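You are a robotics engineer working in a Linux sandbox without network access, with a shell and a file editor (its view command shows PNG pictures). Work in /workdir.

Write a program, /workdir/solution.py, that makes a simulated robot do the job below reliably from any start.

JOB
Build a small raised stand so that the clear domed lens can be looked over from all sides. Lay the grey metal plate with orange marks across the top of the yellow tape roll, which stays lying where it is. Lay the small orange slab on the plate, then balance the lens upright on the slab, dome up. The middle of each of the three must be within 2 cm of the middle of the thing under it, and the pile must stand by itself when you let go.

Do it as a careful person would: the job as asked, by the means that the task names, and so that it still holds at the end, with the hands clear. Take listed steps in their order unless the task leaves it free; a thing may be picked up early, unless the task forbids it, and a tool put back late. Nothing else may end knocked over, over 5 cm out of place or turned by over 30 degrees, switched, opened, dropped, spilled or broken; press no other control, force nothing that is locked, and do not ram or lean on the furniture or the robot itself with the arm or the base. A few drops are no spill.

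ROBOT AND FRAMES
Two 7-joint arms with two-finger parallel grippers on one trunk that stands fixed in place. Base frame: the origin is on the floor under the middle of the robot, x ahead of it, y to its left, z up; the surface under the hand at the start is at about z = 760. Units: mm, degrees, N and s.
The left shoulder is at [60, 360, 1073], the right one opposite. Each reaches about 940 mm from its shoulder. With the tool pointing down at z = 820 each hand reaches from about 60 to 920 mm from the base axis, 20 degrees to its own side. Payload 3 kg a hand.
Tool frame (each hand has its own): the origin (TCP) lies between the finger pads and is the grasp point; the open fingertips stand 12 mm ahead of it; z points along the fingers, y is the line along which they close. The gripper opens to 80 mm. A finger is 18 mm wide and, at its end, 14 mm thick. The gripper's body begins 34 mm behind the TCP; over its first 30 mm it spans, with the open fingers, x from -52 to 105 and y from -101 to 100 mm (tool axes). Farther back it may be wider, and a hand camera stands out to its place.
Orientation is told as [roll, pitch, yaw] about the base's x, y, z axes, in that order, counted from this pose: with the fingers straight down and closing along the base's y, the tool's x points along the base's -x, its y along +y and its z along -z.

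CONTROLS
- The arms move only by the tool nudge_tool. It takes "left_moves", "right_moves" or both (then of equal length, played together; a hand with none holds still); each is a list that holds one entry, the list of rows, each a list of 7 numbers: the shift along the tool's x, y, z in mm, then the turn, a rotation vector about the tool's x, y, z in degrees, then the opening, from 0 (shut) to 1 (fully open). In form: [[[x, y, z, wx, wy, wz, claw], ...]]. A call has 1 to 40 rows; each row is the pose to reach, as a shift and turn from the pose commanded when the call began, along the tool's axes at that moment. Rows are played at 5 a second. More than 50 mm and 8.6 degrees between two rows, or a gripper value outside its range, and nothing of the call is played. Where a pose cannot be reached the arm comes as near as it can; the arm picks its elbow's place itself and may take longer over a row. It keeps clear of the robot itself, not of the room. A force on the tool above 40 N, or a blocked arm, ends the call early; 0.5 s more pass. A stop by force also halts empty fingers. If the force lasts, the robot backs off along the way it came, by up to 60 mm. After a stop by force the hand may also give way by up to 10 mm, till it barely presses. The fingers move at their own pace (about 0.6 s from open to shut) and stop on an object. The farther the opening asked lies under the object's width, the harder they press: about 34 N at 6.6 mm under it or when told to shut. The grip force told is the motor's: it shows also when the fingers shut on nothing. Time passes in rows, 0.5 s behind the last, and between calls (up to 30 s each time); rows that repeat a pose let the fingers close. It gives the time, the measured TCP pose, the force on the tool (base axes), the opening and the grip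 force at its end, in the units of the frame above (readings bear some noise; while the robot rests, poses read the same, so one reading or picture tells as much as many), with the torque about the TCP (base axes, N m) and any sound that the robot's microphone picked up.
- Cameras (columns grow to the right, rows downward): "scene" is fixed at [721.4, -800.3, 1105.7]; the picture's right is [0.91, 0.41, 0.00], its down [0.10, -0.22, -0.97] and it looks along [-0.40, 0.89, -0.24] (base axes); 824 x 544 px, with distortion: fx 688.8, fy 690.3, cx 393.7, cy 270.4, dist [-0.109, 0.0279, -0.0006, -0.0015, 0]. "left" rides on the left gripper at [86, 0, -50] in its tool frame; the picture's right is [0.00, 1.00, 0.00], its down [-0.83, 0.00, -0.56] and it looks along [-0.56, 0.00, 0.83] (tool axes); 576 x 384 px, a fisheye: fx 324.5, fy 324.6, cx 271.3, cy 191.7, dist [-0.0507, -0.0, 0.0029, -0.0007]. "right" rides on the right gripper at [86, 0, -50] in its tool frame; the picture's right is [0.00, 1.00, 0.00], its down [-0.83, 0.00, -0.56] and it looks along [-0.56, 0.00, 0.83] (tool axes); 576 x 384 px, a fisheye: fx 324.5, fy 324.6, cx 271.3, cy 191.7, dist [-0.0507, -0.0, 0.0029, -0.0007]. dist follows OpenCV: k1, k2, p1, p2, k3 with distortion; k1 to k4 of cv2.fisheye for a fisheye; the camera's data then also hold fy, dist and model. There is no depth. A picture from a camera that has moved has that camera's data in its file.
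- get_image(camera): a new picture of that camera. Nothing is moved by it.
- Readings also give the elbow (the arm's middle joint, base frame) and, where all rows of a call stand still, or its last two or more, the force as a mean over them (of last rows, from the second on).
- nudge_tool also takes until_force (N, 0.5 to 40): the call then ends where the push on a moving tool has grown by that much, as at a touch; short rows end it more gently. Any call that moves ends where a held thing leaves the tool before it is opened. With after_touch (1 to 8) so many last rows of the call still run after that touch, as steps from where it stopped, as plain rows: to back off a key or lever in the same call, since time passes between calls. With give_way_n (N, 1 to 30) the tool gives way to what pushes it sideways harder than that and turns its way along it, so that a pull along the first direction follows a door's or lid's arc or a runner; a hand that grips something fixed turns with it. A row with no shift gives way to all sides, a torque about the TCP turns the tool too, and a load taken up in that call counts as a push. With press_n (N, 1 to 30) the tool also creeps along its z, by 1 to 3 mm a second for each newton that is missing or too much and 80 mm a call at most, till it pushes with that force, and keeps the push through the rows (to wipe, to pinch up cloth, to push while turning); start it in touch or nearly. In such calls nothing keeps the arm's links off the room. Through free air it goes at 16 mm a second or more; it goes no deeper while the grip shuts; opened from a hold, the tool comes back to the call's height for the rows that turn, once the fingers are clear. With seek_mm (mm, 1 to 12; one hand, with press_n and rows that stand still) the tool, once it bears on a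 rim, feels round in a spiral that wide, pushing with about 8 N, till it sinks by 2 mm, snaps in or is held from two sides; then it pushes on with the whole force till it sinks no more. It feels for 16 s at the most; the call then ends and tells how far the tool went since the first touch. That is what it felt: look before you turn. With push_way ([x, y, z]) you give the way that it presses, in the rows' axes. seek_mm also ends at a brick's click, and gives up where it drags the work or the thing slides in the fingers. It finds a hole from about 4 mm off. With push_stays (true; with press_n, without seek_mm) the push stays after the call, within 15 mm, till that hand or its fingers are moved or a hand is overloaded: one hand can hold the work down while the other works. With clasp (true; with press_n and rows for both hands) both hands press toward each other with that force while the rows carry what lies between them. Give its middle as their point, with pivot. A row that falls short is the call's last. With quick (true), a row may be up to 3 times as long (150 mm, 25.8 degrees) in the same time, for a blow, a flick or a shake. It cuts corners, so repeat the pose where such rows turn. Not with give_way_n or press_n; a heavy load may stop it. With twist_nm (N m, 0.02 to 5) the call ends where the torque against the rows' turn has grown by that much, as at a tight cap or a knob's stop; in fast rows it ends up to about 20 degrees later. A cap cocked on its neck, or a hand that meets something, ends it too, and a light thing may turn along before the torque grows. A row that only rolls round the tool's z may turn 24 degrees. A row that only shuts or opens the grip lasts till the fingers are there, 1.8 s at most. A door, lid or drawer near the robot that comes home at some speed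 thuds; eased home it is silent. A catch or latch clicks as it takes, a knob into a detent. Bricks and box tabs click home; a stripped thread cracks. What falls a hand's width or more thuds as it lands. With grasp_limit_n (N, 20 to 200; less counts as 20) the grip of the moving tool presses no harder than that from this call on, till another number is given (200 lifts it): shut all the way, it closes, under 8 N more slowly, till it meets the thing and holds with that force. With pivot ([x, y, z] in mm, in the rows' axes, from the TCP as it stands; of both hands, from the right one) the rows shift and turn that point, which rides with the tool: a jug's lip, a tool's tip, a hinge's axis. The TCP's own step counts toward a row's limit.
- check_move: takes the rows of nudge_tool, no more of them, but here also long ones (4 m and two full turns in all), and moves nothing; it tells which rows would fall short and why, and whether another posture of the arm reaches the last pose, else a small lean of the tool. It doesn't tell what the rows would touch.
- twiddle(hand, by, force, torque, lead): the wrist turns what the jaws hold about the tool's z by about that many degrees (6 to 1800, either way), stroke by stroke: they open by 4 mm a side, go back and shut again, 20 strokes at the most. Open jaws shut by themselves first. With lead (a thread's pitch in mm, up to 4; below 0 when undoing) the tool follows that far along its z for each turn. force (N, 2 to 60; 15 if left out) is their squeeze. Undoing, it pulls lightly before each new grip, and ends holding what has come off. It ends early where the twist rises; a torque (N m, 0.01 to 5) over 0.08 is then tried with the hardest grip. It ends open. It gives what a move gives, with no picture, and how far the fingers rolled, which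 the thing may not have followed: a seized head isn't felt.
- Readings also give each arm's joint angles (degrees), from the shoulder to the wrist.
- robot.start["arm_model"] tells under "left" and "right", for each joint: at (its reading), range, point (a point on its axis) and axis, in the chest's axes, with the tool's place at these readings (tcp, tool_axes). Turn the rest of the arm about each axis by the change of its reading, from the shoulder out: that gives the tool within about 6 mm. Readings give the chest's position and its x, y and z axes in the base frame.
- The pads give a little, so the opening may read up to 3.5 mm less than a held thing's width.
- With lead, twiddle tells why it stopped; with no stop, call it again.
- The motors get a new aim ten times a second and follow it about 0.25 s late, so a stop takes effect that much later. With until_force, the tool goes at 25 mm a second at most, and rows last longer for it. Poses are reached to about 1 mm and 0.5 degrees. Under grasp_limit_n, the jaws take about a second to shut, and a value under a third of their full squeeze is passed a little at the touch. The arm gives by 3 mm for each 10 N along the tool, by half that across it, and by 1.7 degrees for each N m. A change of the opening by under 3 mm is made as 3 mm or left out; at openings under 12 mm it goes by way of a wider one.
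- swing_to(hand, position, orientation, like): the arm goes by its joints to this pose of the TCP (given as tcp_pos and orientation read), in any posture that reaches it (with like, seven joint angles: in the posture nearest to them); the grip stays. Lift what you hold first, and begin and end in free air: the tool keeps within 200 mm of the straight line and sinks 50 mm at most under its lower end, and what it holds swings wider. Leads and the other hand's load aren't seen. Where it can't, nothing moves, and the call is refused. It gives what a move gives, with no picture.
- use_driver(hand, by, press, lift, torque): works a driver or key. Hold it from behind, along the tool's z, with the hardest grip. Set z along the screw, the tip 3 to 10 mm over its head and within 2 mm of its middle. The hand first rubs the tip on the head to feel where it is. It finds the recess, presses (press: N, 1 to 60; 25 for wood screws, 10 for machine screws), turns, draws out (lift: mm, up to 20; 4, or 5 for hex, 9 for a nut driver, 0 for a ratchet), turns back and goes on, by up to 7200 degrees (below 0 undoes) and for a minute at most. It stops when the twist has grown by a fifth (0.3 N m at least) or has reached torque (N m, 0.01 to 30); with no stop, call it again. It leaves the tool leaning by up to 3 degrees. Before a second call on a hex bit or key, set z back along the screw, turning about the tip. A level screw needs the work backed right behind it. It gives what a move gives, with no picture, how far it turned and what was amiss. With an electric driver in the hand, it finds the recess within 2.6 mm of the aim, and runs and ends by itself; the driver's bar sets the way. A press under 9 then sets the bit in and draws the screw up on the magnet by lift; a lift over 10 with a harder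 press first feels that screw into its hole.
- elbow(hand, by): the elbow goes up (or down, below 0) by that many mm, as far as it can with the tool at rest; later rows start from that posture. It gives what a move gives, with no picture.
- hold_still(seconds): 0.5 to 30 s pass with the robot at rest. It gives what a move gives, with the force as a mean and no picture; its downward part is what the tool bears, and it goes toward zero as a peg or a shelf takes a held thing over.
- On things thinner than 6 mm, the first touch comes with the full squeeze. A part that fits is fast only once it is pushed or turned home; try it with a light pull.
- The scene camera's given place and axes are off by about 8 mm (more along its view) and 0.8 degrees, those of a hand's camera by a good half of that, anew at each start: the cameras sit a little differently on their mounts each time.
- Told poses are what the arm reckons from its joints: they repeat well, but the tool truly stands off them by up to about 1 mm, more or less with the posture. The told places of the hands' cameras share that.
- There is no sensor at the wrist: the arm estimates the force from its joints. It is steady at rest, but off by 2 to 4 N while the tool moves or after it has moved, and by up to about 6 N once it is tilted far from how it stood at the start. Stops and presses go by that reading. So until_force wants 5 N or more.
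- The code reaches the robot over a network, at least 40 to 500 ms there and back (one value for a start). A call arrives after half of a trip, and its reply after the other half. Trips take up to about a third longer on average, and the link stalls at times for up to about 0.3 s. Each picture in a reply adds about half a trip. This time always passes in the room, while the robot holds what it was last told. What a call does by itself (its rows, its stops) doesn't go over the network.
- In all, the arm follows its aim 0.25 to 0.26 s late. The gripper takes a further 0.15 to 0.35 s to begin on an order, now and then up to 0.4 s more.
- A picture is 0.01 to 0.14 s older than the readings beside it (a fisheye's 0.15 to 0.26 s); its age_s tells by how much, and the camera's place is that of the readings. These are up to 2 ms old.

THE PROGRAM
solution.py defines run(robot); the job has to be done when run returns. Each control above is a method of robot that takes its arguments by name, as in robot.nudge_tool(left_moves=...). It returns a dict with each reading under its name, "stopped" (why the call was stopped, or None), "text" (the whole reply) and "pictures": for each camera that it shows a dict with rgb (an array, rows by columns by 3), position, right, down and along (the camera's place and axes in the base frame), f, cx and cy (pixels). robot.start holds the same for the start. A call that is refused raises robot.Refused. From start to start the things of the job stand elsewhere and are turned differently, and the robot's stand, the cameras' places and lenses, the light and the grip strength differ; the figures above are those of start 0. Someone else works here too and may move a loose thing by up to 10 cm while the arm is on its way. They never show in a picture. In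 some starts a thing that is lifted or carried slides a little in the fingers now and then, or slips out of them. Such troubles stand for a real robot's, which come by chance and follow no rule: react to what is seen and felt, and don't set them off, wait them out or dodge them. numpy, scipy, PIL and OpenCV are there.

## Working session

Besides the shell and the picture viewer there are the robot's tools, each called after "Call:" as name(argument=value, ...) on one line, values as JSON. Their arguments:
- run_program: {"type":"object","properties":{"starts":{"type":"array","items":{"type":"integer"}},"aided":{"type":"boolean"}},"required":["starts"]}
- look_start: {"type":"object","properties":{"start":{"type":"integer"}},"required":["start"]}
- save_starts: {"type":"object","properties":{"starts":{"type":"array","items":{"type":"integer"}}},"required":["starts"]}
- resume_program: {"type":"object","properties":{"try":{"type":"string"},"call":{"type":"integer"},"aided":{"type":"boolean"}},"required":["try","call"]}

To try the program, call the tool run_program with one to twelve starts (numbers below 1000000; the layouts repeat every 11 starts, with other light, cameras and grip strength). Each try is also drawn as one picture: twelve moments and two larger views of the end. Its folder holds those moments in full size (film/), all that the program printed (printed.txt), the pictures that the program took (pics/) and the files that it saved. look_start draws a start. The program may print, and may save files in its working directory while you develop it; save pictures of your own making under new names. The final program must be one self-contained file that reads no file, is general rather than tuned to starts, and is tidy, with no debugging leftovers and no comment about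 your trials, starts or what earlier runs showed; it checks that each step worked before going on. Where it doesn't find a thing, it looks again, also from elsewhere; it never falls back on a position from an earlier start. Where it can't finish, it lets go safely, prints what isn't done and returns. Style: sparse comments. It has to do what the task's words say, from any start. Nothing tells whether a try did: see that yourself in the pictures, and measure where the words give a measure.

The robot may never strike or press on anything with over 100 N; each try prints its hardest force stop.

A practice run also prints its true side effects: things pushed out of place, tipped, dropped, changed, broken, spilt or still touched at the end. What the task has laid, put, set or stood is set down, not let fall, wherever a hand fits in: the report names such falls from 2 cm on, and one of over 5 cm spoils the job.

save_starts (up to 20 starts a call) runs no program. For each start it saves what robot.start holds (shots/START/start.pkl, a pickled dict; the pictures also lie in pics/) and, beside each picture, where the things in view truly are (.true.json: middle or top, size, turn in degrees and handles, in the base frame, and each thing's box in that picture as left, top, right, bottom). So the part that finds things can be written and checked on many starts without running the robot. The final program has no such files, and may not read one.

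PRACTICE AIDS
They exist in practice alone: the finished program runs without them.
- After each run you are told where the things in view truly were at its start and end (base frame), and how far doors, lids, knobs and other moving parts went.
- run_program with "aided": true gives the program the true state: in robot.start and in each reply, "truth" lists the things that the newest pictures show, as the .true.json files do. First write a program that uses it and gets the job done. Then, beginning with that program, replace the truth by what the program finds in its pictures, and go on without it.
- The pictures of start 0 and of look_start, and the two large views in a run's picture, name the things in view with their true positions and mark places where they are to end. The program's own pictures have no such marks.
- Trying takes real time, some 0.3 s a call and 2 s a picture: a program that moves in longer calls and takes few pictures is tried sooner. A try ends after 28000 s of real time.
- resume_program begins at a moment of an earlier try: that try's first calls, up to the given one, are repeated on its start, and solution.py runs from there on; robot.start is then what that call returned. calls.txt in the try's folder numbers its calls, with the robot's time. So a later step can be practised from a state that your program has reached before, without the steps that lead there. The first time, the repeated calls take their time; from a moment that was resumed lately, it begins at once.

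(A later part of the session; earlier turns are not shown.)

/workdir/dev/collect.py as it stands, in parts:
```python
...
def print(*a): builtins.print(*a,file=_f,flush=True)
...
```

Call:
run_program(starts=[22,23,24,25,26,27,28,29,30,31,32], aided=true)

```text
start 22: the program ran to its end; ended at 92 s after 52 calls; force stops 0; side effects: none; picture: runs/005_start22/film.png
truly, at the start (base frame, mm): solder fixture middle [300.0, -220.0, 766.0], turned -180.0 degrees; tape roll middle [694.0, 58.0, 767.0], turned 102.0 degrees; cured test slab middle [424.0, -130.0, 768.0], turned -102.0 degrees; spot lens middle [466.0, 68.0, 770.0], turned 22.0 degrees; wiping cloth middle [594.0, -141.0, 763.0], its own corners [[591.0, -25.0, 761.0], [486.0, -186.0, 761.0], [604.0, -255.0, 761.0], [697.0, -107.0, 761.0]], 95% lying open; neon offcut middle [661.0, 328.0, 763.0]; neon offcut middle [671.0, 406.0, 766.0]; neon strip middle [524.0, 349.0, 769.0], turned -111.0 degrees; wiping cloth middle [486.0, 389.0, 761.0], its own corners [[460.0, 520.0, 761.0], [362.0, 349.0, 761.0], [508.0, 264.0, 761.0], [606.0, 434.0, 761.0]], 100% lying open; neon strip middle [502.0, 353.0, 769.0], turned -112.0 degrees; neon strip middle [487.0, 376.0, 769.0], turned -113.0 degrees; neon strip middle [521.0, 397.0, 784.0], turned -94.0 degrees; neon strip middle [464.0, 381.0, 769.0], turned -115.0 degrees; neon strip middle [491.0, 400.0, 784.0], turned -97.0 degrees; neon strip middle [462.0, 404.0, 784.0], turned -99.0 degrees; neon strip middle [450.0, 404.0, 769.0], turned -116.0 degrees
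truly, at the end (base frame, mm): solder fixture middle [694.0, 59.0, 780.0], turned 180.0 degrees; tape roll middle [694.0, 58.0, 767.0], turned 102.0 degrees; cured test slab middle [694.0, 59.0, 794.0], turned 0.0 degrees; spot lens middle [695.0, 59.0, 812.0], turned 43.0 degrees; wiping cloth middle [594.0, -141.0, 763.0], its own corners [[591.0, -25.0, 761.0], [486.0, -186.0, 761.0], [604.0, -255.0, 761.0], [697.0, -107.0, 761.0]], 95% lying open; neon offcut middle [661.0, 328.0, 763.0]; neon offcut middle [671.0, 406.0, 766.0]; neon strip middle [524.0, 349.0, 769.0], turned -111.0 degrees; wiping cloth middle [486.0, 389.0, 761.0], its own corners [[460.0, 520.0, 761.0], [362.0, 349.0, 761.0], [508.0, 264.0, 761.0], [606.0, 434.0, 761.0]], 100% lying open; neon strip middle [502.0, 353.0, 769.0], turned -112.0 degrees; neon strip middle [487.0, 376.0, 769.0], turned -113.0 degrees; neon strip middle [521.0, 397.0, 784.0], turned -94.0 degrees
truly, parts that move: plunger can dish slides from 0 (shut) to 14 (open) mm: -0 at the start, -0 to -0 on the way, -0 at the end

start 23: the program ran to its end; ended at 78 s after 64 calls; force stops 0; side effects: none; picture: runs/005_start23/film.png
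truly, at the start (base frame, mm): solder fixture middle [498.0, -366.0, 766.0], turned -180.0 degrees; tape roll middle [571.0, -161.0, 767.0], turned 127.0 degrees; cured test slab middle [421.0, -34.0, 768.0], turned -12.0 degrees; spot lens middle [625.0, 40.0, 770.0], turned -112.0 degrees; wiping cloth middle [694.0, -191.0, 763.0], its own corners [[691.0, -75.0, 761.0], [586.0, -236.0, 761.0], [704.0, -305.0, 761.0], [797.0, -157.0, 761.0]], 95% lying open; wiping cloth middle [586.0, 339.0, 761.0], its own corners [[560.0, 470.0, 761.0], [462.0, 299.0, 761.0], [608.0, 214.0, 761.0], [706.0, 384.0, 761.0]], 100% lying open; neon offcut middle [761.0, 278.0, 763.0]; neon strip middle [602.0, 303.0, 769.0], turned -112.0 degrees; neon strip middle [624.0, 299.0, 769.0], turned -111.0 degrees; neon strip middle [587.0, 326.0, 769.0], turned -113.0 degrees; neon strip middle [564.0, 331.0, 769.0], turned -115.0 degrees; neon strip middle [562.0, 354.0, 784.0], turned -99.0 degrees; neon strip middle [591.0, 350.0, 784.0], turned -97.0 degrees; neon strip middle [621.0, 347.0, 784.0], turned -94.0 degrees; neon strip middle [550.0, 354.0, 769.0], turned -116.0 degrees; neon strip middle [527.0, 359.0, 769.0], turned -117.0 degrees
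truly, at the end (base frame, mm): solder fixture middle [572.0, -161.0, 780.0], turned -180.0 degrees; tape roll middle [572.0, -161.0, 767.0], turned 127.0 degrees; cured test slab middle [572.0, -161.0, 794.0], turned 0.0 degrees; spot lens middle [573.0, -161.0, 812.0], turned -135.0 degrees; wiping cloth middle [694.0, -191.0, 763.0], its own corners [[691.0, -75.0, 761.0], [586.0, -236.0, 761.0], [704.0, -305.0, 761.0], [797.0, -157.0, 761.0]], 95% lying open; neon strip middle [562.0, 354.0, 784.0], turned -99.0 degrees; neon strip middle [527.0, 359.0, 769.0], turned -117.0 degrees; neon strip middle [591.0, 350.0, 784.0], turned -97.0 degrees; neon strip middle [550.0, 354.0, 769.0], turned -116.0 degrees; neon strip middle [564.0, 331.0, 769.0], turned -115.0 degrees; neon strip middle [621.0, 347.0, 784.0], turned -94.0 degrees; neon strip middle [587.0, 326.0, 769.0], turned -113.0 degrees; wiping cloth middle [586.0, 339.0, 761.0], its own corners [[560.0, 470.0, 761.0], [462.0, 299.0, 761.0], [608.0, 214.0, 761.0], [706.0, 384.0, 761.0]], 100% lying open; neon strip middle [602.0, 303.0, 769.0], turned -112.0 degrees

start 24: the program ran to its end; ended at 69 s after 52 calls; force stops 0; side effects: none; picture: runs/005_start24/film.png
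truly, at the start (base frame, mm): solder fixture middle [396.0, -308.0, 766.0], turned -180.0 degrees; tape roll middle [666.0, -44.0, 767.0], turned 107.0 degrees; cured test slab middle [393.0, -129.0, 768.0], turned 112.0 degrees; spot lens middle [470.0, -37.0, 770.0], turned 2.0 degrees; wiping cloth middle [536.0, 339.0, 761.0], its own corners [[510.0, 470.0, 761.0], [412.0, 299.0, 761.0], [558.0, 214.0, 761.0], [656.0, 384.0, 761.0]], 100% lying open; wiping cloth middle [644.0, -191.0, 763.0], its own corners [[641.0, -75.0, 761.0], [536.0, -236.0, 761.0], [654.0, -305.0, 761.0], [747.0, -157.0, 761.0]], 95% lying open; neon offcut middle [711.0, 278.0, 763.0]; neon strip middle [552.0, 303.0, 769.0], turned -112.0 degrees; neon strip middle [574.0, 299.0, 769.0], turned -111.0 degrees; neon strip middle [514.0, 331.0, 769.0], turned -115.0 degrees; neon strip middle [537.0, 326.0, 769.0], turned -113.0 degrees; neon strip middle [512.0, 354.0, 784.0], turned -99.0 degrees; neon strip middle [541.0, 350.0, 784.0], turned -97.0 degrees; neon strip middle [571.0, 347.0, 784.0], turned -94.0 degrees; neon strip middle [500.0, 354.0, 769.0], turned -116.0 degrees; neon strip middle [477.0, 359.0, 769.0], turned -117.0 degrees
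truly, at the end (base frame, mm): solder fixture middle [666.0, -44.0, 780.0], turned -180.0 degrees; tape roll middle [667.0, -44.0, 767.0], turned 107.0 degrees; cured test slab middle [666.0, -44.0, 794.0], turned -180.0 degrees; spot lens middle [666.0, -44.0, 812.0], turned -21.0 degrees; wiping cloth middle [644.0, -191.0, 763.0], its own corners [[641.0, -75.0, 761.0], [536.0, -236.0, 761.0], [654.0, -305.0, 761.0], [747.0, -157.0, 761.0]], 95% lying open; neon offcut middle [711.0, 278.0, 763.0]; neon strip middle [512.0, 354.0, 784.0], turned -99.0 degrees; neon strip middle [477.0, 359.0, 769.0], turned -117.0 degrees; neon strip middle [541.0, 350.0, 784.0], turned -97.0 degrees; neon strip middle [500.0, 354.0, 769.0], turned -116.0 degrees; neon strip middle [514.0, 331.0, 769.0], turned -115.0 degrees; neon strip middle [571.0, 347.0, 784.0], turned -94.0 degrees; neon strip middle [537.0, 326.0, 769.0], turned -113.0 degrees; wiping cloth middle [536.0, 339.0, 761.0], its own corners [[510.0, 470.0, 761.0], [412.0, 299.0, 761.0], [558.0, 214.0, 761.0], [656.0, 384.0, 761.0]], 100% lying open; neon strip middle [552.0, 303.0, 769.0], turned -112.0 degrees; neon strip middle [574.0, 299.0, 769.0], turned -111.0 degrees
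truly, parts that move: plunger can dish slides from 0 (shut) to 14 (open) mm: -0 at the start, -0 to -0 on the way, -0 at the end

start 25: the program ran to its end; ended at 85 s after 63 calls; force stops 0; side effects: none; picture: runs/005_start25/film.png
truly, at the start (base frame, mm): solder fixture middle [327.0, -170.0, 766.0], turned 180.0 degrees; tape roll middle [500.0, -112.0, 767.0], turned 75.0 degrees; cured test slab middle [419.0, 12.0, 768.0], turned 125.0 degrees; spot lens middle [258.0, -45.0, 770.0], turned 16.0 degrees; neon offcut middle [661.0, 277.0, 763.0]; neon offcut middle [671.0, 356.0, 766.0]; wiping cloth middle [594.0, -191.0, 763.0], its own corners [[591.0, -76.0, 761.0], [486.0, -236.0, 761.0], [604.0, -305.0, 761.0], [697.0, -157.0, 761.0]], 95% lying open; neon strip middle [524.0, 299.0, 769.0], turned -111.0 degrees; neon strip middle [502.0, 303.0, 769.0], turned -112.0 degrees; wiping cloth middle [486.0, 339.0, 761.0], its own corners [[461.0, 470.0, 761.0], [363.0, 299.0, 761.0], [508.0, 213.0, 761.0], [606.0, 384.0, 761.0]], 100% lying open; neon strip middle [521.0, 347.0, 784.0], turned -94.0 degrees; neon strip middle [487.0, 326.0, 769.0], turned -113.0 degrees; neon strip middle [491.0, 350.0, 784.0], turned -97.0 degrees; neon strip middle [465.0, 331.0, 769.0], turned -115.0 degrees; neon strip middle [462.0, 353.0, 784.0], turned -99.0 degrees; neon strip middle [450.0, 354.0, 769.0], turned -116.0 degrees
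truly, at the end (base frame, mm): solder fixture middle [500.0, -112.0, 780.0], turned 178.0 degrees; tape roll middle [500.0, -112.0, 767.0], turned 76.0 degrees; cured test slab middle [500.0, -112.0, 794.0], turned 179.0 degrees; spot lens middle [501.0, -111.0, 812.0], turned -19.0 degrees; wiping cloth middle [594.0, -191.0, 763.0], its own corners [[591.0, -76.0, 761.0], [486.0, -236.0, 761.0], [604.0, -305.0, 761.0], [697.0, -157.0, 761.0]], 95% lying open; neon strip middle [462.0, 353.0, 784.0], turned -99.0 degrees; neon strip middle [427.0, 359.0, 769.0], turned -117.0 degrees; neon strip middle [491.0, 350.0, 784.0], turned -97.0 degrees; neon strip middle [450.0, 354.0, 769.0], turned -116.0 degrees; neon strip middle [521.0, 347.0, 784.0], turned -94.0 degrees; neon strip middle [465.0, 331.0, 769.0], turned -115.0 degrees; neon strip middle [487.0, 326.0, 769.0], turned -113.0 degrees; neon strip middle [502.0, 303.0, 769.0], turned -112.0 degrees; wiping cloth middle [486.0, 339.0, 761.0], its own corners [[461.0, 470.0, 761.0], [363.0, 299.0, 761.0], [508.0, 213.0, 761.0], [606.0, 384.0, 761.0]], 100% lying open; neon strip middle [524.0, 299.0, 769.0], turned -111.0 degrees; neon offcut middle [661.0, 277.0, 763.0]
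truly, parts that move: plunger can dish slides from 0 (shut) to 14 (open) mm: -0 at the start, -0 to -0 on the way, -0 at the end

start 26: the program ran to its end; ended at 87 s after 63 calls; force stops 0; side effects: none; picture: runs/005_start26/film.png
truly, at the start (base frame, mm): solder fixture middle [452.0, -228.0, 766.0], turned 180.0 degrees; tape roll middle [761.0, 41.0, 767.0], turned 15.0 degrees; cured test slab middle [482.0, -135.0, 768.0], turned -51.0 degrees; spot lens middle [437.0, 71.0, 770.0], turned 155.0 degrees; wiping cloth middle [586.0, 389.0, 761.0], its own corners [[561.0, 520.0, 761.0], [463.0, 349.0, 761.0], [608.0, 263.0, 761.0], [706.0, 434.0, 761.0]], 100% lying open; wiping cloth middle [694.0, -141.0, 763.0], its own corners [[691.0, -26.0, 761.0], [586.0, -186.0, 761.0], [704.0, -255.0, 761.0], [797.0, -107.0, 761.0]], 95% lying open; neon offcut middle [761.0, 327.0, 763.0]; neon strip middle [602.0, 353.0, 769.0], turned -112.0 degrees; neon strip middle [624.0, 349.0, 769.0], turned -111.0 degrees; neon strip middle [565.0, 381.0, 769.0], turned -115.0 degrees; neon strip middle [587.0, 376.0, 769.0], turned -113.0 degrees; neon strip middle [562.0, 403.0, 784.0], turned -99.0 degrees; neon strip middle [591.0, 400.0, 784.0], turned -97.0 degrees; neon strip middle [621.0, 397.0, 784.0], turned -94.0 degrees; neon strip middle [550.0, 404.0, 769.0], turned -116.0 degrees; neon strip middle [527.0, 409.0, 769.0], turned -117.0 degrees
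truly, at the end (base frame, mm): solder fixture middle [762.0, 40.0, 780.0], turned -180.0 degrees; tape roll middle [761.0, 41.0, 767.0], turned 15.0 degrees; cured test slab middle [763.0, 41.0, 794.0], turned 0.0 degrees; spot lens middle [762.0, 40.0, 812.0], turned 165.0 degrees; wiping cloth middle [694.0, -141.0, 763.0], its own corners [[691.0, -26.0, 761.0], [586.0, -186.0, 761.0], [704.0, -255.0, 761.0], [797.0, -107.0, 761.0]], 95% lying open; neon offcut middle [761.0, 327.0, 763.0]; neon offcut middle [771.0, 406.0, 766.0]; wiping cloth middle [586.0, 389.0, 761.0], its own corners [[561.0, 520.0, 761.0], [463.0, 349.0, 761.0], [608.0, 263.0, 761.0], [706.0, 434.0, 761.0]], 100% lying open; neon strip middle [624.0, 349.0, 769.0], turned -111.0 degrees; neon strip middle [602.0, 353.0, 769.0], turned -112.0 degrees; neon strip middle [587.0, 376.0, 769.0], turned -113.0 degrees

start 27: the program ran to its end; ended at 92 s after 64 calls; force stops 0; side effects: none; picture: runs/005_start27/film.png
truly, at the start (base frame, mm): solder fixture middle [328.0, -103.0, 766.0], turned 180.0 degrees; tape roll middle [615.0, 61.0, 767.0], turned 127.0 degrees; cured test slab middle [360.0, -258.0, 768.0], turned 90.0 degrees; spot lens middle [322.0, 36.0, 770.0], turned -61.0 degrees; wiping cloth middle [594.0, -141.0, 763.0], its own corners [[591.0, -26.0, 761.0], [486.0, -186.0, 761.0], [604.0, -255.0, 761.0], [697.0, -107.0, 761.0]], 95% lying open; neon offcut middle [661.0, 327.0, 763.0]; wiping cloth middle [486.0, 389.0, 761.0], its own corners [[461.0, 520.0, 761.0], [363.0, 349.0, 761.0], [508.0, 263.0, 761.0], [606.0, 434.0, 761.0]], 100% lying open; neon strip middle [524.0, 349.0, 769.0], turned -111.0 degrees; neon strip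 middle [502.0, 353.0, 769.0], turned -112.0 degrees; neon strip middle [487.0, 376.0, 769.0], turned -113.0 degrees; neon strip middle [521.0, 397.0, 784.0], turned -94.0 degrees; neon strip middle [465.0, 381.0, 769.0], turned -115.0 degrees; neon strip middle [491.0, 400.0, 784.0], turned -97.0 degrees; neon offcut middle [671.0, 406.0, 766.0]; neon strip middle [462.0, 403.0, 784.0], turned -99.0 degrees; neon strip middle [450.0, 404.0, 769.0], turned -116.0 degrees
truly, at the end (base frame, mm): solder fixture middle [616.0, 61.0, 780.0], turned -180.0 degrees; tape roll middle [616.0, 60.0, 767.0], turned 127.0 degrees; cured test slab middle [616.0, 62.0, 794.0], turned 180.0 degrees; spot lens middle [616.0, 64.0, 812.0], turned -45.0 degrees; wiping cloth middle [594.0, -141.0, 763.0], its own corners [[591.0, -26.0, 761.0], [486.0, -186.0, 761.0], [604.0, -255.0, 761.0], [697.0, -107.0, 761.0]], 95% lying open; neon offcut middle [661.0, 327.0, 763.0]; neon offcut middle [671.0, 406.0, 766.0]; wiping cloth middle [486.0, 389.0, 761.0], its own corners [[461.0, 520.0, 761.0], [363.0, 349.0, 761.0], [508.0, 263.0, 761.0], [606.0, 434.0, 761.0]], 100% lying open; neon strip middle [524.0, 349.0, 769.0], turned -111.0 degrees; neon strip middle [502.0, 353.0, 769.0], turned -112.0 degrees; neon strip middle [487.0, 376.0, 769.0], turned -113.0 degrees; neon strip middle [465.0, 381.0, 769.0], turned -115.0 degrees; neon strip middle [521.0, 397.0, 784.0], turned -94.0 degrees; neon strip middle [491.0, 400.0, 784.0], turned -97.0 degrees; neon strip middle [462.0, 403.0, 784.0], turned -99.0 degrees; neon strip middle [450.0, 404.0, 769.0], turned -116.0 degrees
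truly, parts that move: plunger can dish slides from 0 (shut) to 14 (open) mm: -0 at the start, -0 to -0 on the way, -0 at the end

start 28: the program ran to its end; ended at 74 s after 68 calls; force stops 0; side effects: none; picture: runs/005_start28/film.png
truly, at the start (base frame, mm): solder fixture middle [299.0, -114.0, 766.0], turned -180.0 degrees; tape roll middle [412.0, -196.0, 767.0], turned 57.0 degrees; cured test slab middle [390.0, -106.0, 768.0], turned -180.0 degrees; spot lens middle [288.0, 64.0, 770.0], turned 80.0 degrees; neon offcut middle [661.0, 278.0, 763.0]; neon offcut middle [671.0, 356.0, 766.0]; neon strip middle [524.0, 299.0, 769.0], turned -111.0 degrees; neon strip middle [502.0, 303.0, 769.0], turned -112.0 degrees; wiping cloth middle [486.0, 339.0, 761.0], its own corners [[460.0, 470.0, 761.0], [362.0, 299.0, 761.0], [508.0, 214.0, 761.0], [606.0, 384.0, 761.0]], 100% lying open; wiping cloth middle [594.0, -191.0, 763.0], its own corners [[591.0, -75.0, 761.0], [486.0, -236.0, 761.0], [604.0, -305.0, 761.0], [697.0, -157.0, 761.0]], 95% lying open; neon strip middle [487.0, 326.0, 769.0], turned -113.0 degrees; neon strip middle [521.0, 347.0, 784.0], turned -94.0 degrees; neon strip middle [464.0, 331.0, 769.0], turned -115.0 degrees; neon strip middle [491.0, 350.0, 784.0], turned -97.0 degrees; neon strip middle [462.0, 354.0, 784.0], turned -99.0 degrees; neon strip middle [450.0, 354.0, 769.0], turned -116.0 degrees
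truly, at the end (base frame, mm): solder fixture middle [413.0, -196.0, 780.0], turned 180.0 degrees; tape roll middle [412.0, -196.0, 767.0], turned 57.0 degrees; cured test slab middle [413.0, -195.0, 794.0], turned -179.0 degrees; spot lens middle [413.0, -194.0, 812.0], turned 37.0 degrees; wiping cloth middle [594.0, -191.0, 763.0], its own corners [[591.0, -75.0, 761.0], [486.0, -236.0, 761.0], [604.0, -305.0, 761.0], [697.0, -157.0, 761.0]], 95% lying open; neon strip middle [462.0, 354.0, 784.0], turned -99.0 degrees; neon strip middle [427.0, 359.0, 769.0], turned -117.0 degrees; neon strip middle [491.0, 350.0, 784.0], turned -97.0 degrees; neon strip middle [450.0, 354.0, 769.0], turned -116.0 degrees; neon strip middle [521.0, 347.0, 784.0], turned -94.0 degrees; neon strip middle [464.0, 331.0, 769.0], turned -115.0 degrees; neon strip middle [487.0, 326.0, 769.0], turned -113.0 degrees; neon strip middle [502.0, 303.0, 769.0], turned -112.0 degrees; wiping cloth middle [486.0, 339.0, 761.0], its own corners [[460.0, 470.0, 761.0], [362.0, 299.0, 761.0], [508.0, 214.0, 761.0], [606.0, 384.0, 761.0]], 100% lying open; neon strip middle [524.0, 299.0, 769.0], turned -111.0 degrees
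truly, parts that move: plunger can dish slides from 0 (shut) to 14 (open) mm: -0 at the start, -0 to -0 on the way, -0 at the end

start 29: the program ran to its end; ended at 75 s after 56 calls; force stops 0; side effects: none; picture: runs/005_start29/film.png
truly, at the start (base frame, mm): solder fixture middle [314.0, -82.0, 766.0], turned -180.0 degrees; tape roll middle [562.0, -223.0, 768.0], turned -110.0 degrees; cured test slab middle [369.0, 16.0, 768.0], turned -156.0 degrees; spot lens middle [300.0, 303.0, 770.0], turned 76.0 degrees; neon strip middle [574.0, 349.0, 769.0], turned -111.0 degrees; neon offcut middle [711.0, 328.0, 763.0]; neon strip middle [552.0, 353.0, 769.0], turned -112.0 degrees; neon strip middle [571.0, 397.0, 784.0], turned -94.0 degrees; wiping cloth middle [536.0, 389.0, 761.0], its own corners [[510.0, 520.0, 761.0], [412.0, 349.0, 761.0], [558.0, 264.0, 761.0], [656.0, 434.0, 761.0]], 100% lying open; neon strip middle [541.0, 400.0, 784.0], turned -97.0 degrees; wiping cloth middle [644.0, -141.0, 763.0], its own corners [[641.0, -25.0, 761.0], [537.0, -187.0, 761.0], [654.0, -255.0, 761.0], [747.0, -107.0, 761.0]], 95% lying open; neon strip middle [537.0, 376.0, 769.0], turned -113.0 degrees; neon offcut middle [721.0, 406.0, 766.0]; neon strip middle [514.0, 381.0, 769.0], turned -115.0 degrees; neon strip middle [512.0, 404.0, 784.0], turned -99.0 degrees; neon strip middle [500.0, 404.0, 769.0], turned -116.0 degrees
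truly, at the end (base frame, mm): solder fixture middle [562.0, -224.0, 781.0], turned -180.0 degrees; tape roll middle [563.0, -223.0, 768.0], turned -110.0 degrees; cured test slab middle [561.0, -225.0, 795.0], turned -179.0 degrees; spot lens middle [560.0, -226.0, 813.0], turned 35.0 degrees; wiping cloth middle [644.0, -141.0, 763.0], its own corners [[641.0, -25.0, 761.0], [536.0, -186.0, 761.0], [654.0, -255.0, 761.0], [747.0, -107.0, 761.0]], 95% lying open; neon strip middle [512.0, 404.0, 784.0], turned -99.0 degrees; neon strip middle [477.0, 409.0, 769.0], turned -117.0 degrees; neon strip middle [541.0, 400.0, 784.0], turned -97.0 degrees; neon strip middle [500.0, 404.0, 769.0], turned -116.0 degrees; neon strip middle [514.0, 381.0, 769.0], turned -115.0 degrees; neon strip middle [571.0, 397.0, 784.0], turned -94.0 degrees; neon strip middle [537.0, 376.0, 769.0], turned -113.0 degrees; wiping cloth middle [536.0, 389.0, 761.0], its own corners [[510.0, 520.0, 761.0], [412.0, 349.0, 761.0], [558.0, 264.0, 761.0], [656.0, 434.0, 761.0]], 100% lying open; neon strip middle [552.0, 353.0, 769.0], turned -112.0 degrees; neon strip middle [574.0, 349.0, 769.0], turned -111.0 degrees
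truly, parts that move: plunger can dish slides from 0 (shut) to 14 (open) mm: -0 at the start, -0 to -0 on the way, -0 at the end

start 30: the program ran to its end; ended at 78 s after 52 calls; force stops 0; side effects: none; picture: runs/005_start30/film.png
truly, at the start (base frame, mm): solder fixture middle [307.0, 86.0, 766.0], turned -180.0 degrees; tape roll middle [445.0, 13.0, 767.0], turned -76.0 degrees; cured test slab middle [424.0, 128.0, 768.0], turned 40.0 degrees; spot lens middle [305.0, -6.0, 770.0], turned 177.0 degrees; neon strip middle [524.0, 399.0, 769.0], turned -111.0 degrees; neon strip middle [502.0, 403.0, 769.0], turned -112.0 degrees; neon strip middle [521.0, 447.0, 784.0], turned -94.0 degrees; wiping cloth middle [486.0, 439.0, 761.0], its own corners [[460.0, 570.0, 761.0], [362.0, 399.0, 761.0], [508.0, 314.0, 761.0], [606.0, 484.0, 761.0]], 100% lying open; wiping cloth middle [594.0, -91.0, 763.0], its own corners [[591.0, 25.0, 761.0], [486.0, -136.0, 761.0], [604.0, -205.0, 761.0], [697.0, -57.0, 761.0]], 95% lying open; neon strip middle [487.0, 426.0, 769.0], turned -113.0 degrees; neon offcut middle [661.0, 378.0, 763.0]; neon strip middle [491.0, 450.0, 784.0], turned -97.0 degrees; neon strip middle [464.0, 431.0, 769.0], turned -115.0 degrees; neon offcut middle [671.0, 456.0, 766.0]; neon strip middle [462.0, 454.0, 784.0], turned -99.0 degrees; neon strip middle [450.0, 454.0, 769.0], turned -116.0 degrees
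truly, at the end (base frame, mm): solder fixture middle [445.0, 12.0, 780.0], turned 180.0 degrees; tape roll middle [445.0, 13.0, 767.0], turned -76.0 degrees; cured test slab middle [444.0, 13.0, 794.0], turned 0.0 degrees; spot lens middle [444.0, 13.0, 812.0], turned -149.0 degrees; wiping cloth middle [594.0, -91.0, 763.0], its own corners [[591.0, 25.0, 761.0], [486.0, -136.0, 761.0], [604.0, -205.0, 761.0], [697.0, -57.0, 761.0]], 95% lying open; neon offcut middle [661.0, 378.0, 763.0]; wiping cloth middle [486.0, 439.0, 761.0], its own corners [[460.0, 570.0, 761.0], [362.0, 399.0, 761.0], [508.0, 314.0, 761.0], [606.0, 484.0, 761.0]], 100% lying open
truly, parts that move: plunger can dish slides from 0 (shut) to 14 (open) mm: -0 at the start, -0 to -0 on the way, -0 at the end

start 31: the program ran to its end; ended at 87 s after 52 calls; force stops 0; side effects: none; picture: runs/005_start31/film.png
truly, at the start (base frame, mm): solder fixture middle [510.0, -425.0, 766.0], turned -180.0 degrees; tape roll middle [565.0, -284.0, 768.0], turned -103.0 degrees; cured test slab middle [311.0, -179.0, 768.0], turned -131.0 degrees; spot lens middle [473.0, -31.0, 770.0], turned 141.0 degrees; wiping cloth middle [644.0, -191.0, 763.0], its own corners [[641.0, -75.0, 761.0], [536.0, -236.0, 761.0], [654.0, -305.0, 761.0], [747.0, -157.0, 761.0]], 95% lying open
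truly, at the end (base frame, mm): solder fixture middle [565.0, -287.0, 781.0], turned 180.0 degrees; tape roll middle [567.0, -284.0, 768.0], turned -103.0 degrees; cured test slab middle [565.0, -288.0, 795.0], turned 179.0 degrees; spot lens middle [565.0, -290.0, 813.0], turned 117.0 degrees; wiping cloth middle [644.0, -191.0, 763.0], its own corners [[641.0, -75.0, 761.0], [536.0, -236.0, 761.0], [654.0, -305.0, 761.0], [747.0, -157.0, 761.0]], 95% lying open; neon strip middle [512.0, 354.0, 784.0], turned -99.0 degrees; neon strip middle [477.0, 359.0, 769.0], turned -117.0 degrees; neon strip middle [541.0, 350.0, 784.0], turned -97.0 degrees; neon strip middle [500.0, 354.0, 769.0], turned -116.0 degrees; neon strip middle [514.0, 331.0, 769.0], turned -115.0 degrees; neon strip middle [571.0, 347.0, 784.0], turned -94.0 degrees; neon strip middle [537.0, 326.0, 769.0], turned -113.0 degrees; wiping cloth middle [536.0, 339.0, 761.0], its own corners [[510.0, 470.0, 761.0], [412.0, 299.0, 761.0], [558.0, 214.0, 761.0], [656.0, 384.0, 761.0]], 100% lying open; neon strip middle [552.0, 303.0, 769.0], turned -112.0 degrees; neon strip middle [574.0, 299.0, 769.0], turned -111.0 degrees
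truly, parts that move: plunger can dish slides from 0 (shut) to 14 (open) mm: -0 at the start, -0 to -0 on the way, -0 at the end

start 32: the program ran to its end; ended at 86 s after 66 calls; force stops 0; side effects: none; picture: runs/005_start32/film.png
truly, at the start (base frame, mm): solder fixture middle [333.0, -127.0, 766.0], turned -180.0 degrees; tape roll middle [569.0, -25.0, 767.0], turned -79.0 degrees; cured test slab middle [564.0, 95.0, 768.0], turned 6.0 degrees; spot lens middle [362.0, 34.0, 770.0], turned 177.0 degrees; wiping cloth middle [536.0, 389.0, 761.0], its own corners [[510.0, 520.0, 761.0], [412.0, 349.0, 761.0], [558.0, 264.0, 761.0], [656.0, 434.0, 761.0]], 100% lying open; neon strip middle [552.0, 353.0, 769.0], turned -112.0 degrees; neon strip middle [574.0, 349.0, 769.0], turned -111.0 degrees; neon strip middle [571.0, 397.0, 784.0], turned -94.0 degrees; neon strip middle [541.0, 400.0, 784.0], turned -97.0 degrees; neon strip middle [537.0, 376.0, 769.0], turned -113.0 degrees; neon strip middle [514.0, 381.0, 769.0], turned -115.0 degrees; neon strip middle [512.0, 404.0, 784.0], turned -99.0 degrees; neon offcut middle [711.0, 328.0, 763.0]; neon strip middle [500.0, 404.0, 769.0], turned -116.0 degrees; neon strip middle [477.0, 409.0, 769.0], turned -117.0 degrees; neon offcut middle [721.0, 406.0, 766.0]
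truly, at the end (base frame, mm): solder fixture middle [569.0, -25.0, 780.0], turned 179.0 degrees; tape roll middle [569.0, -25.0, 767.0], turned -79.0 degrees; cured test slab middle [569.0, -25.0, 794.0], turned -1.0 degrees; spot lens middle [568.0, -26.0, 812.0], turned 144.0 degrees; wiping cloth middle [644.0, -141.0, 763.0], its own corners [[641.0, -25.0, 761.0], [536.0, -186.0, 761.0], [654.0, -255.0, 761.0], [747.0, -107.0, 761.0]], 95% lying open; neon strip middle [512.0, 404.0, 784.0], turned -99.0 degrees; neon strip middle [477.0, 409.0, 769.0], turned -117.0 degrees; neon strip middle [541.0, 400.0, 784.0], turned -97.0 degrees; neon strip middle [500.0, 404.0, 769.0], turned -116.0 degrees; neon strip middle [514.0, 381.0, 769.0], turned -115.0 degrees; neon strip middle [571.0, 397.0, 784.0], turned -94.0 degrees; neon strip middle [537.0, 376.0, 769.0], turned -113.0 degrees; wiping cloth middle [536.0, 389.0, 761.0], its own corners [[510.0, 520.0, 761.0], [412.0, 349.0, 761.0], [558.0, 264.0, 761.0], [656.0, 434.0, 761.0]], 100% lying open; neon strip middle [552.0, 353.0, 769.0], turned -112.0 degrees; neon offcut middle [711.0, 328.0, 763.0]; neon strip middle [574.0, 349.0, 769.0], turned -111.0 degrees
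truly, parts that move: plunger can dish slides from 0 (shut) to 14 (open) mm: -0 at the start, -0 to -0 on the way, -0 at the end
```

```bash
cd /workdir; python3 - <<'E'
import re,pickle
for s in range(22,33):
    D=pickle.load(open(f'runs/005_start{s}/data.pkl','rb'))
    prev=None; ev=[]
    for d in D:
        if d['tag'].startswith('lost'):
            o=d['truth'][d['tag'][5:]]; ev.append(f"{d['tag']} at {o['centre']} tilt {o['tilt']} tcp {d['tcp'][:2]}")
        if prev and (d['tag'].split(':')[0] in('view','pre','shut')):
            for n,o in d['truth'].items():
                if n in prev['truth'] and max(abs(a-b) for a,b in zip(o['centre'],prev['truth'][n]['centre']))>8: ev.append(f"moved {n} {prev['truth'][n]['centre'][:2]}->{o['centre'][:2]} yaw {prev['truth'][n]['yaw']}->{o['yaw']} before {d['tag']}")
        prev=d
    print(s,[ (d['width']) for d in D if d['tag'].split(':')[0] in('shut','hover')],ev)
E
cat > dev/sheet.py <<'E'
import pickle,sys,cv2,numpy as np
def sheet(ims,cols,name,scale=1.0):
    ims=[cv2.resize(i,None,fx=scale,fy=scale,interpolation=cv2.INTER_AREA) for i in ims]
    while len(ims)%cols: ims.append(np.zeros_like(ims[0]))
    cv2.imwrite(name,np.vstack([np.hstack(ims[k:k+cols]) for k in range(0,len(ims),cols)])[...,::-1])
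if __name__=='__main__':
    D=pickle.load(open(sys.argv[1],'rb'))
    ims=[]
    for d in D:
        if d['tag']=='start': continue
        im=d['pic']['rgb'].copy(); cv2.putText(im,d['tag'],(4,20),0,0.7,(255,0,0),2); ims.append(im)
    sheet(ims[:20],4,'view/a.png',0.66)
E
python3 dev/sheet.py runs/005_start30/data.pkl
```

```text
22 [59.7, 59.7, 33.0, 33.0, 39.6, 39.6] []
23 [59.6, 59.6, 32.8, 32.8, 39.6, 40.0, 39.6] ['lost:spot lens at [584.0, -57.0, 770.0] tilt 0 tcp [595.1, -70.8]']
24 [59.8, 59.8, 33.1, 33.1, 40.0, 40.0] []
25 [59.8, 59.8, 59.8, 32.9, 32.9, 39.8, 39.8] ['lost:solder fixture at [355.0, -161.0, 766.0] tilt 0 tcp [410.5, -142.0]']
26 [59.7, 59.7, 32.7, 32.7, 40.3, 39.5, 39.5] ['lost:spot lens at [438.0, 63.0, 770.0] tilt 0 tcp [436.2, 71.1]']
27 [59.6, 59.6, 33.2, 33.2, 40.4, 39.6, 39.6] ['lost:spot lens at [358.0, 43.0, 770.0] tilt 0 tcp [397.7, 43.4]']
28 [59.9, 59.6, 32.8, 32.8, 39.5, 40.3, 40.0] ['moved solder fixture [299.0, -114.0]->[307.0, -174.0] yaw -180.0->180.0 before pre:solder fixture', 'lost:spot lens at [346.0, -53.0, 770.0] tilt 0 tcp [364.0, -94.9]']
29 [59.8, 59.8, 33.4, 33.4, 40.3, 40.3] ['moved solder fixture [314.0, -82.0]->[325.0, -139.0] yaw -180.0->-179.0 before pre:solder fixture', 'moved solder fixture [325.0, -139.0]->[330.0, -167.0] yaw -179.0->-179.0 before pre:solder fixture']
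30 [59.8, 59.8, 33.4, 33.4, 40.5, 40.5] []
31 [59.6, 59.6, 32.8, 32.8, 40.4, 40.4] []
32 [59.6, 59.6, 59.6, 33.0, 33.0, 40.4, 40.4] ['lost:solder fixture at [332.0, -127.0, 766.0] tilt 0 tcp [332.5, -127.0]']
```

View /workdir/view/a.png

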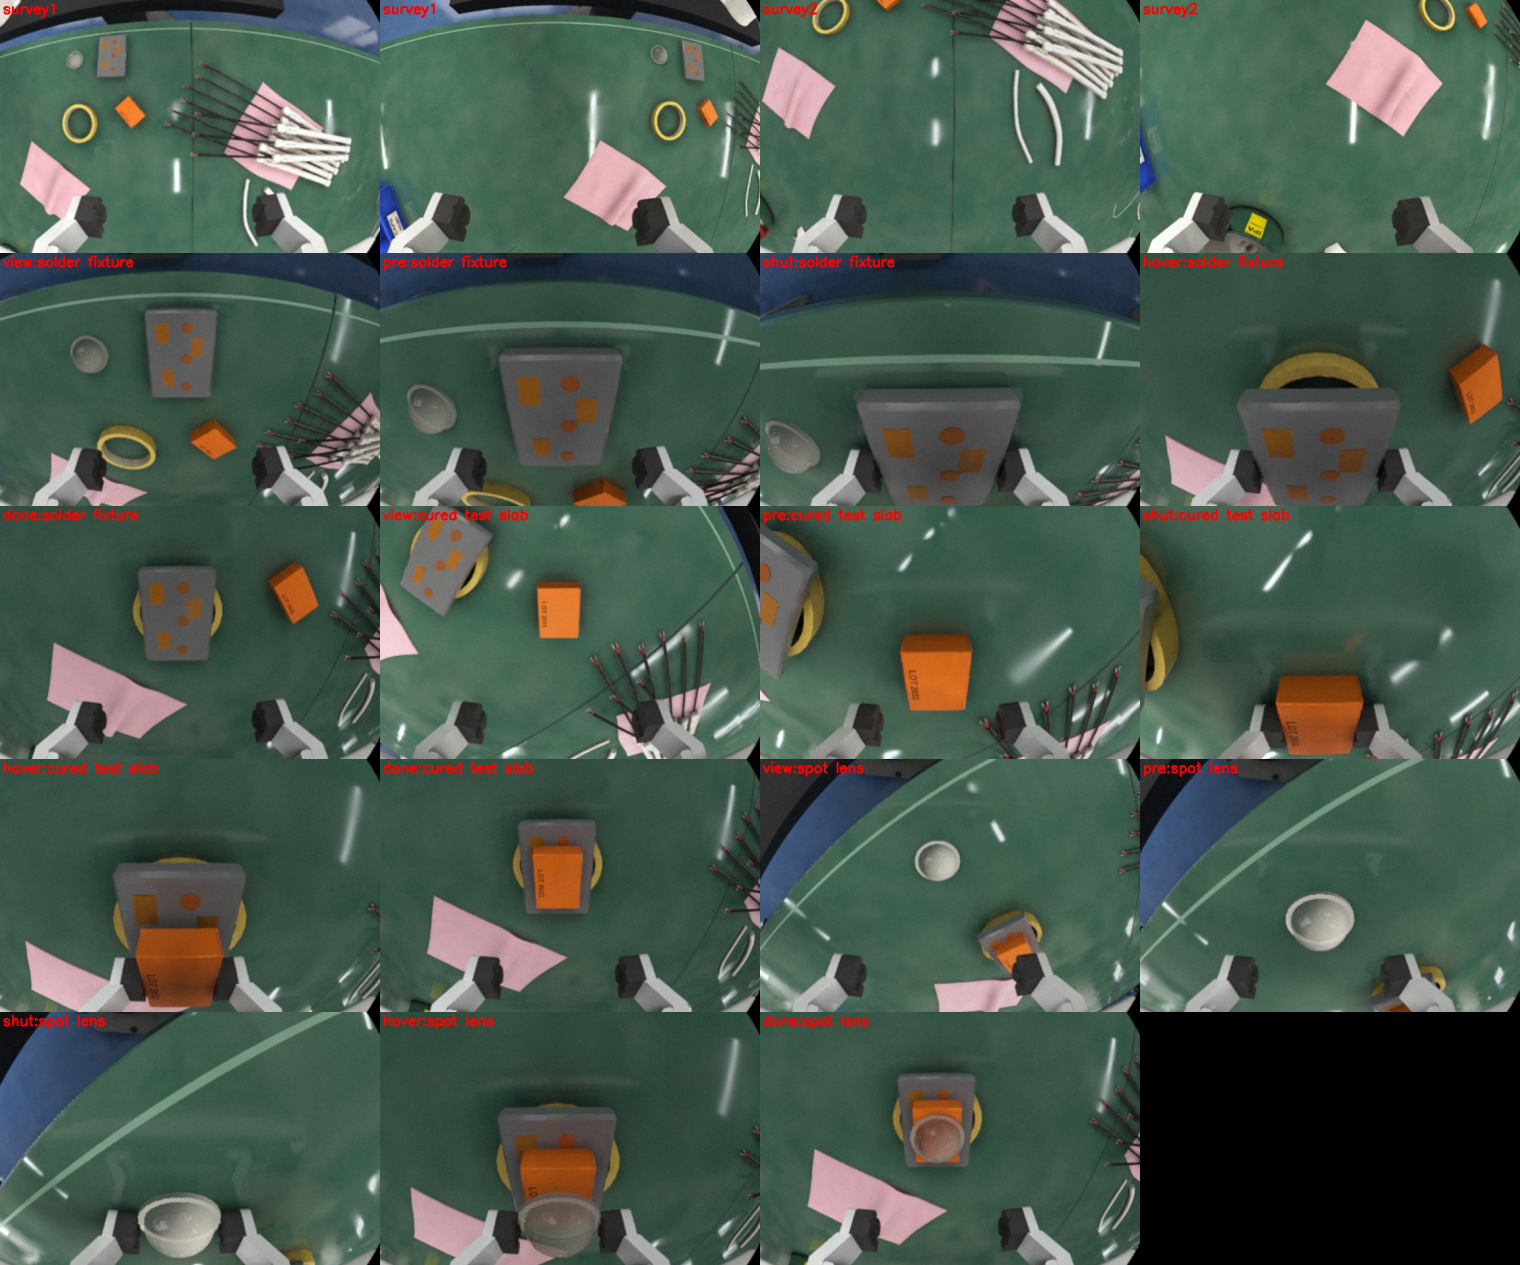

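```bash
cd /workdir; cat > dev/col.py <<'E'
import pickle,numpy as np,cv2,colorsys
def proj(p,P):
    d=np.asarray(P,float)-p['position']; x=d@p['right']; y=d@p['down']; z=d@p['along']
    r=np.hypot(x,y)+1e-9; th=np.arctan2(r,z); k=p['dist']; td=th*(1+k[0]*th**2+k[1]*th**4+k[2]*th**6+k[3]*th**8)
    return np.stack([p['cx']+p['f']*td*x/r,p['cy']+p['fy']*td*y/r],-1)
def med(p,P,r=3):
    u,v=np.round(proj(p,P)).astype(int); return np.median(p['rgb'][v-r:v+r+1,u-r:u+r+1].reshape(-1,3),0).astype(int)
def f(c): return '%3d,%3d,%3d'%tuple(c)
for s in range(22,33):
    D=pickle.load(open(f'runs/005_start{s}/data.pkl','rb'))
    G={d['tag']:d for d in D}
    d=G['pre:solder fixture']; p=d['pic']; c=np.array(d['truth']['solder fixture']['centre'])
    im=p['rgb']; out=[f'{s}{d["hand"][0]} bench',f(np.median(im[:250].reshape(-1,3),0)),'plate',f(med(p,c+[0,0,6],30))]
    reg=im[345:380,60:140].reshape(-1,3); reg=reg[reg.sum(1)>np.percentile(reg.sum(1),60)]; out+=['fing',f(np.median(reg,0))]
    d=G['pre:cured test slab']; out+=['slab',f(med(d['pic'],np.array(d['truth']['cured test slab']['centre'])+[0,0,8],10))]
    d=G['view:spot lens']; out+=['lens',f(med(d['pic'],d['truth']['spot lens']['centre'],10))]
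    d=G['pre:spot lens']; out+=[f(med(d['pic'],d['truth']['spot lens']['centre'],20))]
    d=G['done:spot lens']; out+=['on',f(med(d['pic'],d['truth']['spot lens']['centre'],10))]
    d=G['done:solder fixture']; h=cv2.cvtColor(d['pic']['rgb'],cv2.COLOR_RGB2HSV); m=(h[...,0]>21)&(h[...,0]<35)&(h[...,1]>90); out+=['roll',f(np.median(d['pic']['rgb'][m],0))]
    print(*out)
    print('      held:',[(t.split(' ')[-1],np.round(np.array(G['hover:'+t]['truth'][t]['centre'])-G['hover:'+t]['tcp']).tolist(),G['hover:'+t]['truth'][t]['tilt']) for t in ['solder fixture','cured test slab','spot lens']])
ims=[]
for s in range(22,33):
    D=pickle.load(open(f'runs/005_start{s}/data.pkl','rb')); G={d['tag']:d for d in D}
    ims.append(np.vstack([G['pre:spot lens']['pic']['rgb'][180:320,200:340],G['done:spot lens']['pic']['rgb'][110:250,200:340],G['done:solder fixture']['pic']['rgb'][90:230,200:340],G['hover:spot lens']['pic']['rgb'][230:370,200:340],G['survey1']['pic']['rgb'][244:384,60:200]]))
cv2.imwrite('view/a.png',np.hstack(ims)[...,::-1])
E
python3 dev/col.py
```

```text
22l bench  52, 76, 64 plate  95, 90, 86 fing 196,190,183 slab 194, 91, 29 lens 219,209,190 203,193,176 on 227,192,170 roll 162,141, 71
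      held: [('fixture', [-0.0, 1.0, -8.0], 0), ('slab', [-1.0, 0.0, -8.0], 0), ('lens', [0.0, 0.0, -3.0], 0)]
23r bench  70,108, 99 plate 127,130,139 fing 162,180,190 slab 195,108, 53 lens 127,144,145 129,145,147 on 176,146,136 roll 168,156, 88
      held: [('fixture', [1.0, 0.0, -13.0], 0), ('slab', [0.0, -1.0, -8.0], 0), ('lens', [-0.0, 0.0, -2.0], 0)]
24r bench  59, 84, 67 plate  91, 91, 84 fing 193,199,185 slab 178, 90, 31 lens 139,142,124 209,210,186 on 227,212,185 roll 163,145, 61
      held: [('fixture', [-0.0, -0.0, -9.0], 0), ('slab', [0.0, -1.0, -11.0], 0), ('lens', [0.0, -0.0, -3.0], 0)]
25r bench  64,102, 86 plate  92, 96, 96 fing 142,156,155 slab 187, 97, 29 lens 112,123,115 104,115,107 on 124, 93, 78 roll 128,117, 58
      held: [('fixture', [-1.0, 0.0, -8.0], 0), ('slab', [0.0, 1.0, -7.0], 0), ('lens', [-0.0, -0.0, -2.0], 0)]
26l bench  69, 97, 84 plate 104,101,102 fing 155,159,158 slab 198,100, 36 lens 232,230,223 242,239,234 on 211,192,179 roll 150,133, 74
      held: [('fixture', [0.0, -0.0, -9.0], 0), ('slab', [-0.0, -1.0, -12.0], 1), ('lens', [-1.0, -1.0, -2.0], 0)]
27l bench  71,107, 88 plate 112,111,108 fing 184,190,183 slab 208,108, 38 lens 160,165,151 137,141,128 on 172,128,103 roll 169,151, 78
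      held: [('fixture', [0.0, 0.0, -14.0], 0), ('slab', [1.0, 1.0, -8.0], 0), ('lens', [0.0, 0.0, -1.0], 0)]
28r bench  58, 85, 81 plate  87, 87, 91 fing 135,139,141 slab 187, 94, 36 lens 148,151,148 119,124,121 on 163,138,130 roll 135,117, 64
      held: [('fixture', [1.0, 0.0, -8.0], 0), ('slab', [0.0, 1.0, -7.0], 0), ('lens', [-0.0, -0.0, -2.0], 0)]
29r bench  66, 95,109 plate 117,117,119 fing 143,151,154 slab 235,124, 46 lens 194,198,190 174,180,173 on 255,244,233 roll 196,176, 88
      held: [('fixture', [-0.0, 0.0, -10.0], 1), ('slab', [-0.0, -0.0, -7.0], 0), ('lens', [0.0, -0.0, -1.0], 0)]
30l bench  52, 78, 67 plate  77, 75, 74 fing 190,191,190 slab 215,107, 32 lens 163,161,150 155,153,144 on 130, 92, 75 roll 134,114, 58
      held: [('fixture', [0.0, 0.0, -9.0], 0), ('slab', [-1.0, -1.0, -7.0], 1), ('lens', [-0.0, 0.0, -2.0], 0)]
31r bench  56, 82, 67 plate 100, 96, 93 fing 126,133,124 slab 194, 97, 33 lens 119,124,112 186,187,172 on 196,171,152 roll 159,145, 61
      held: [('fixture', [0.0, -1.0, -8.0], 0), ('slab', [-0.0, -1.0, -6.0], 1), ('lens', [0.0, -0.0, -1.0], 0)]
32r bench  49, 75, 70 plate  89, 91, 91 fing 173,184,184 slab 174, 93, 36 lens 160,169,159 155,164,154 on 227,215,200 roll 161,148, 78
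      held: [('fixture', [-0.0, 0.0, -15.0], 0), ('slab', [0.0, -0.0, -7.0], 0), ('lens', [0.0, -0.0, -2.0], 0)]
```

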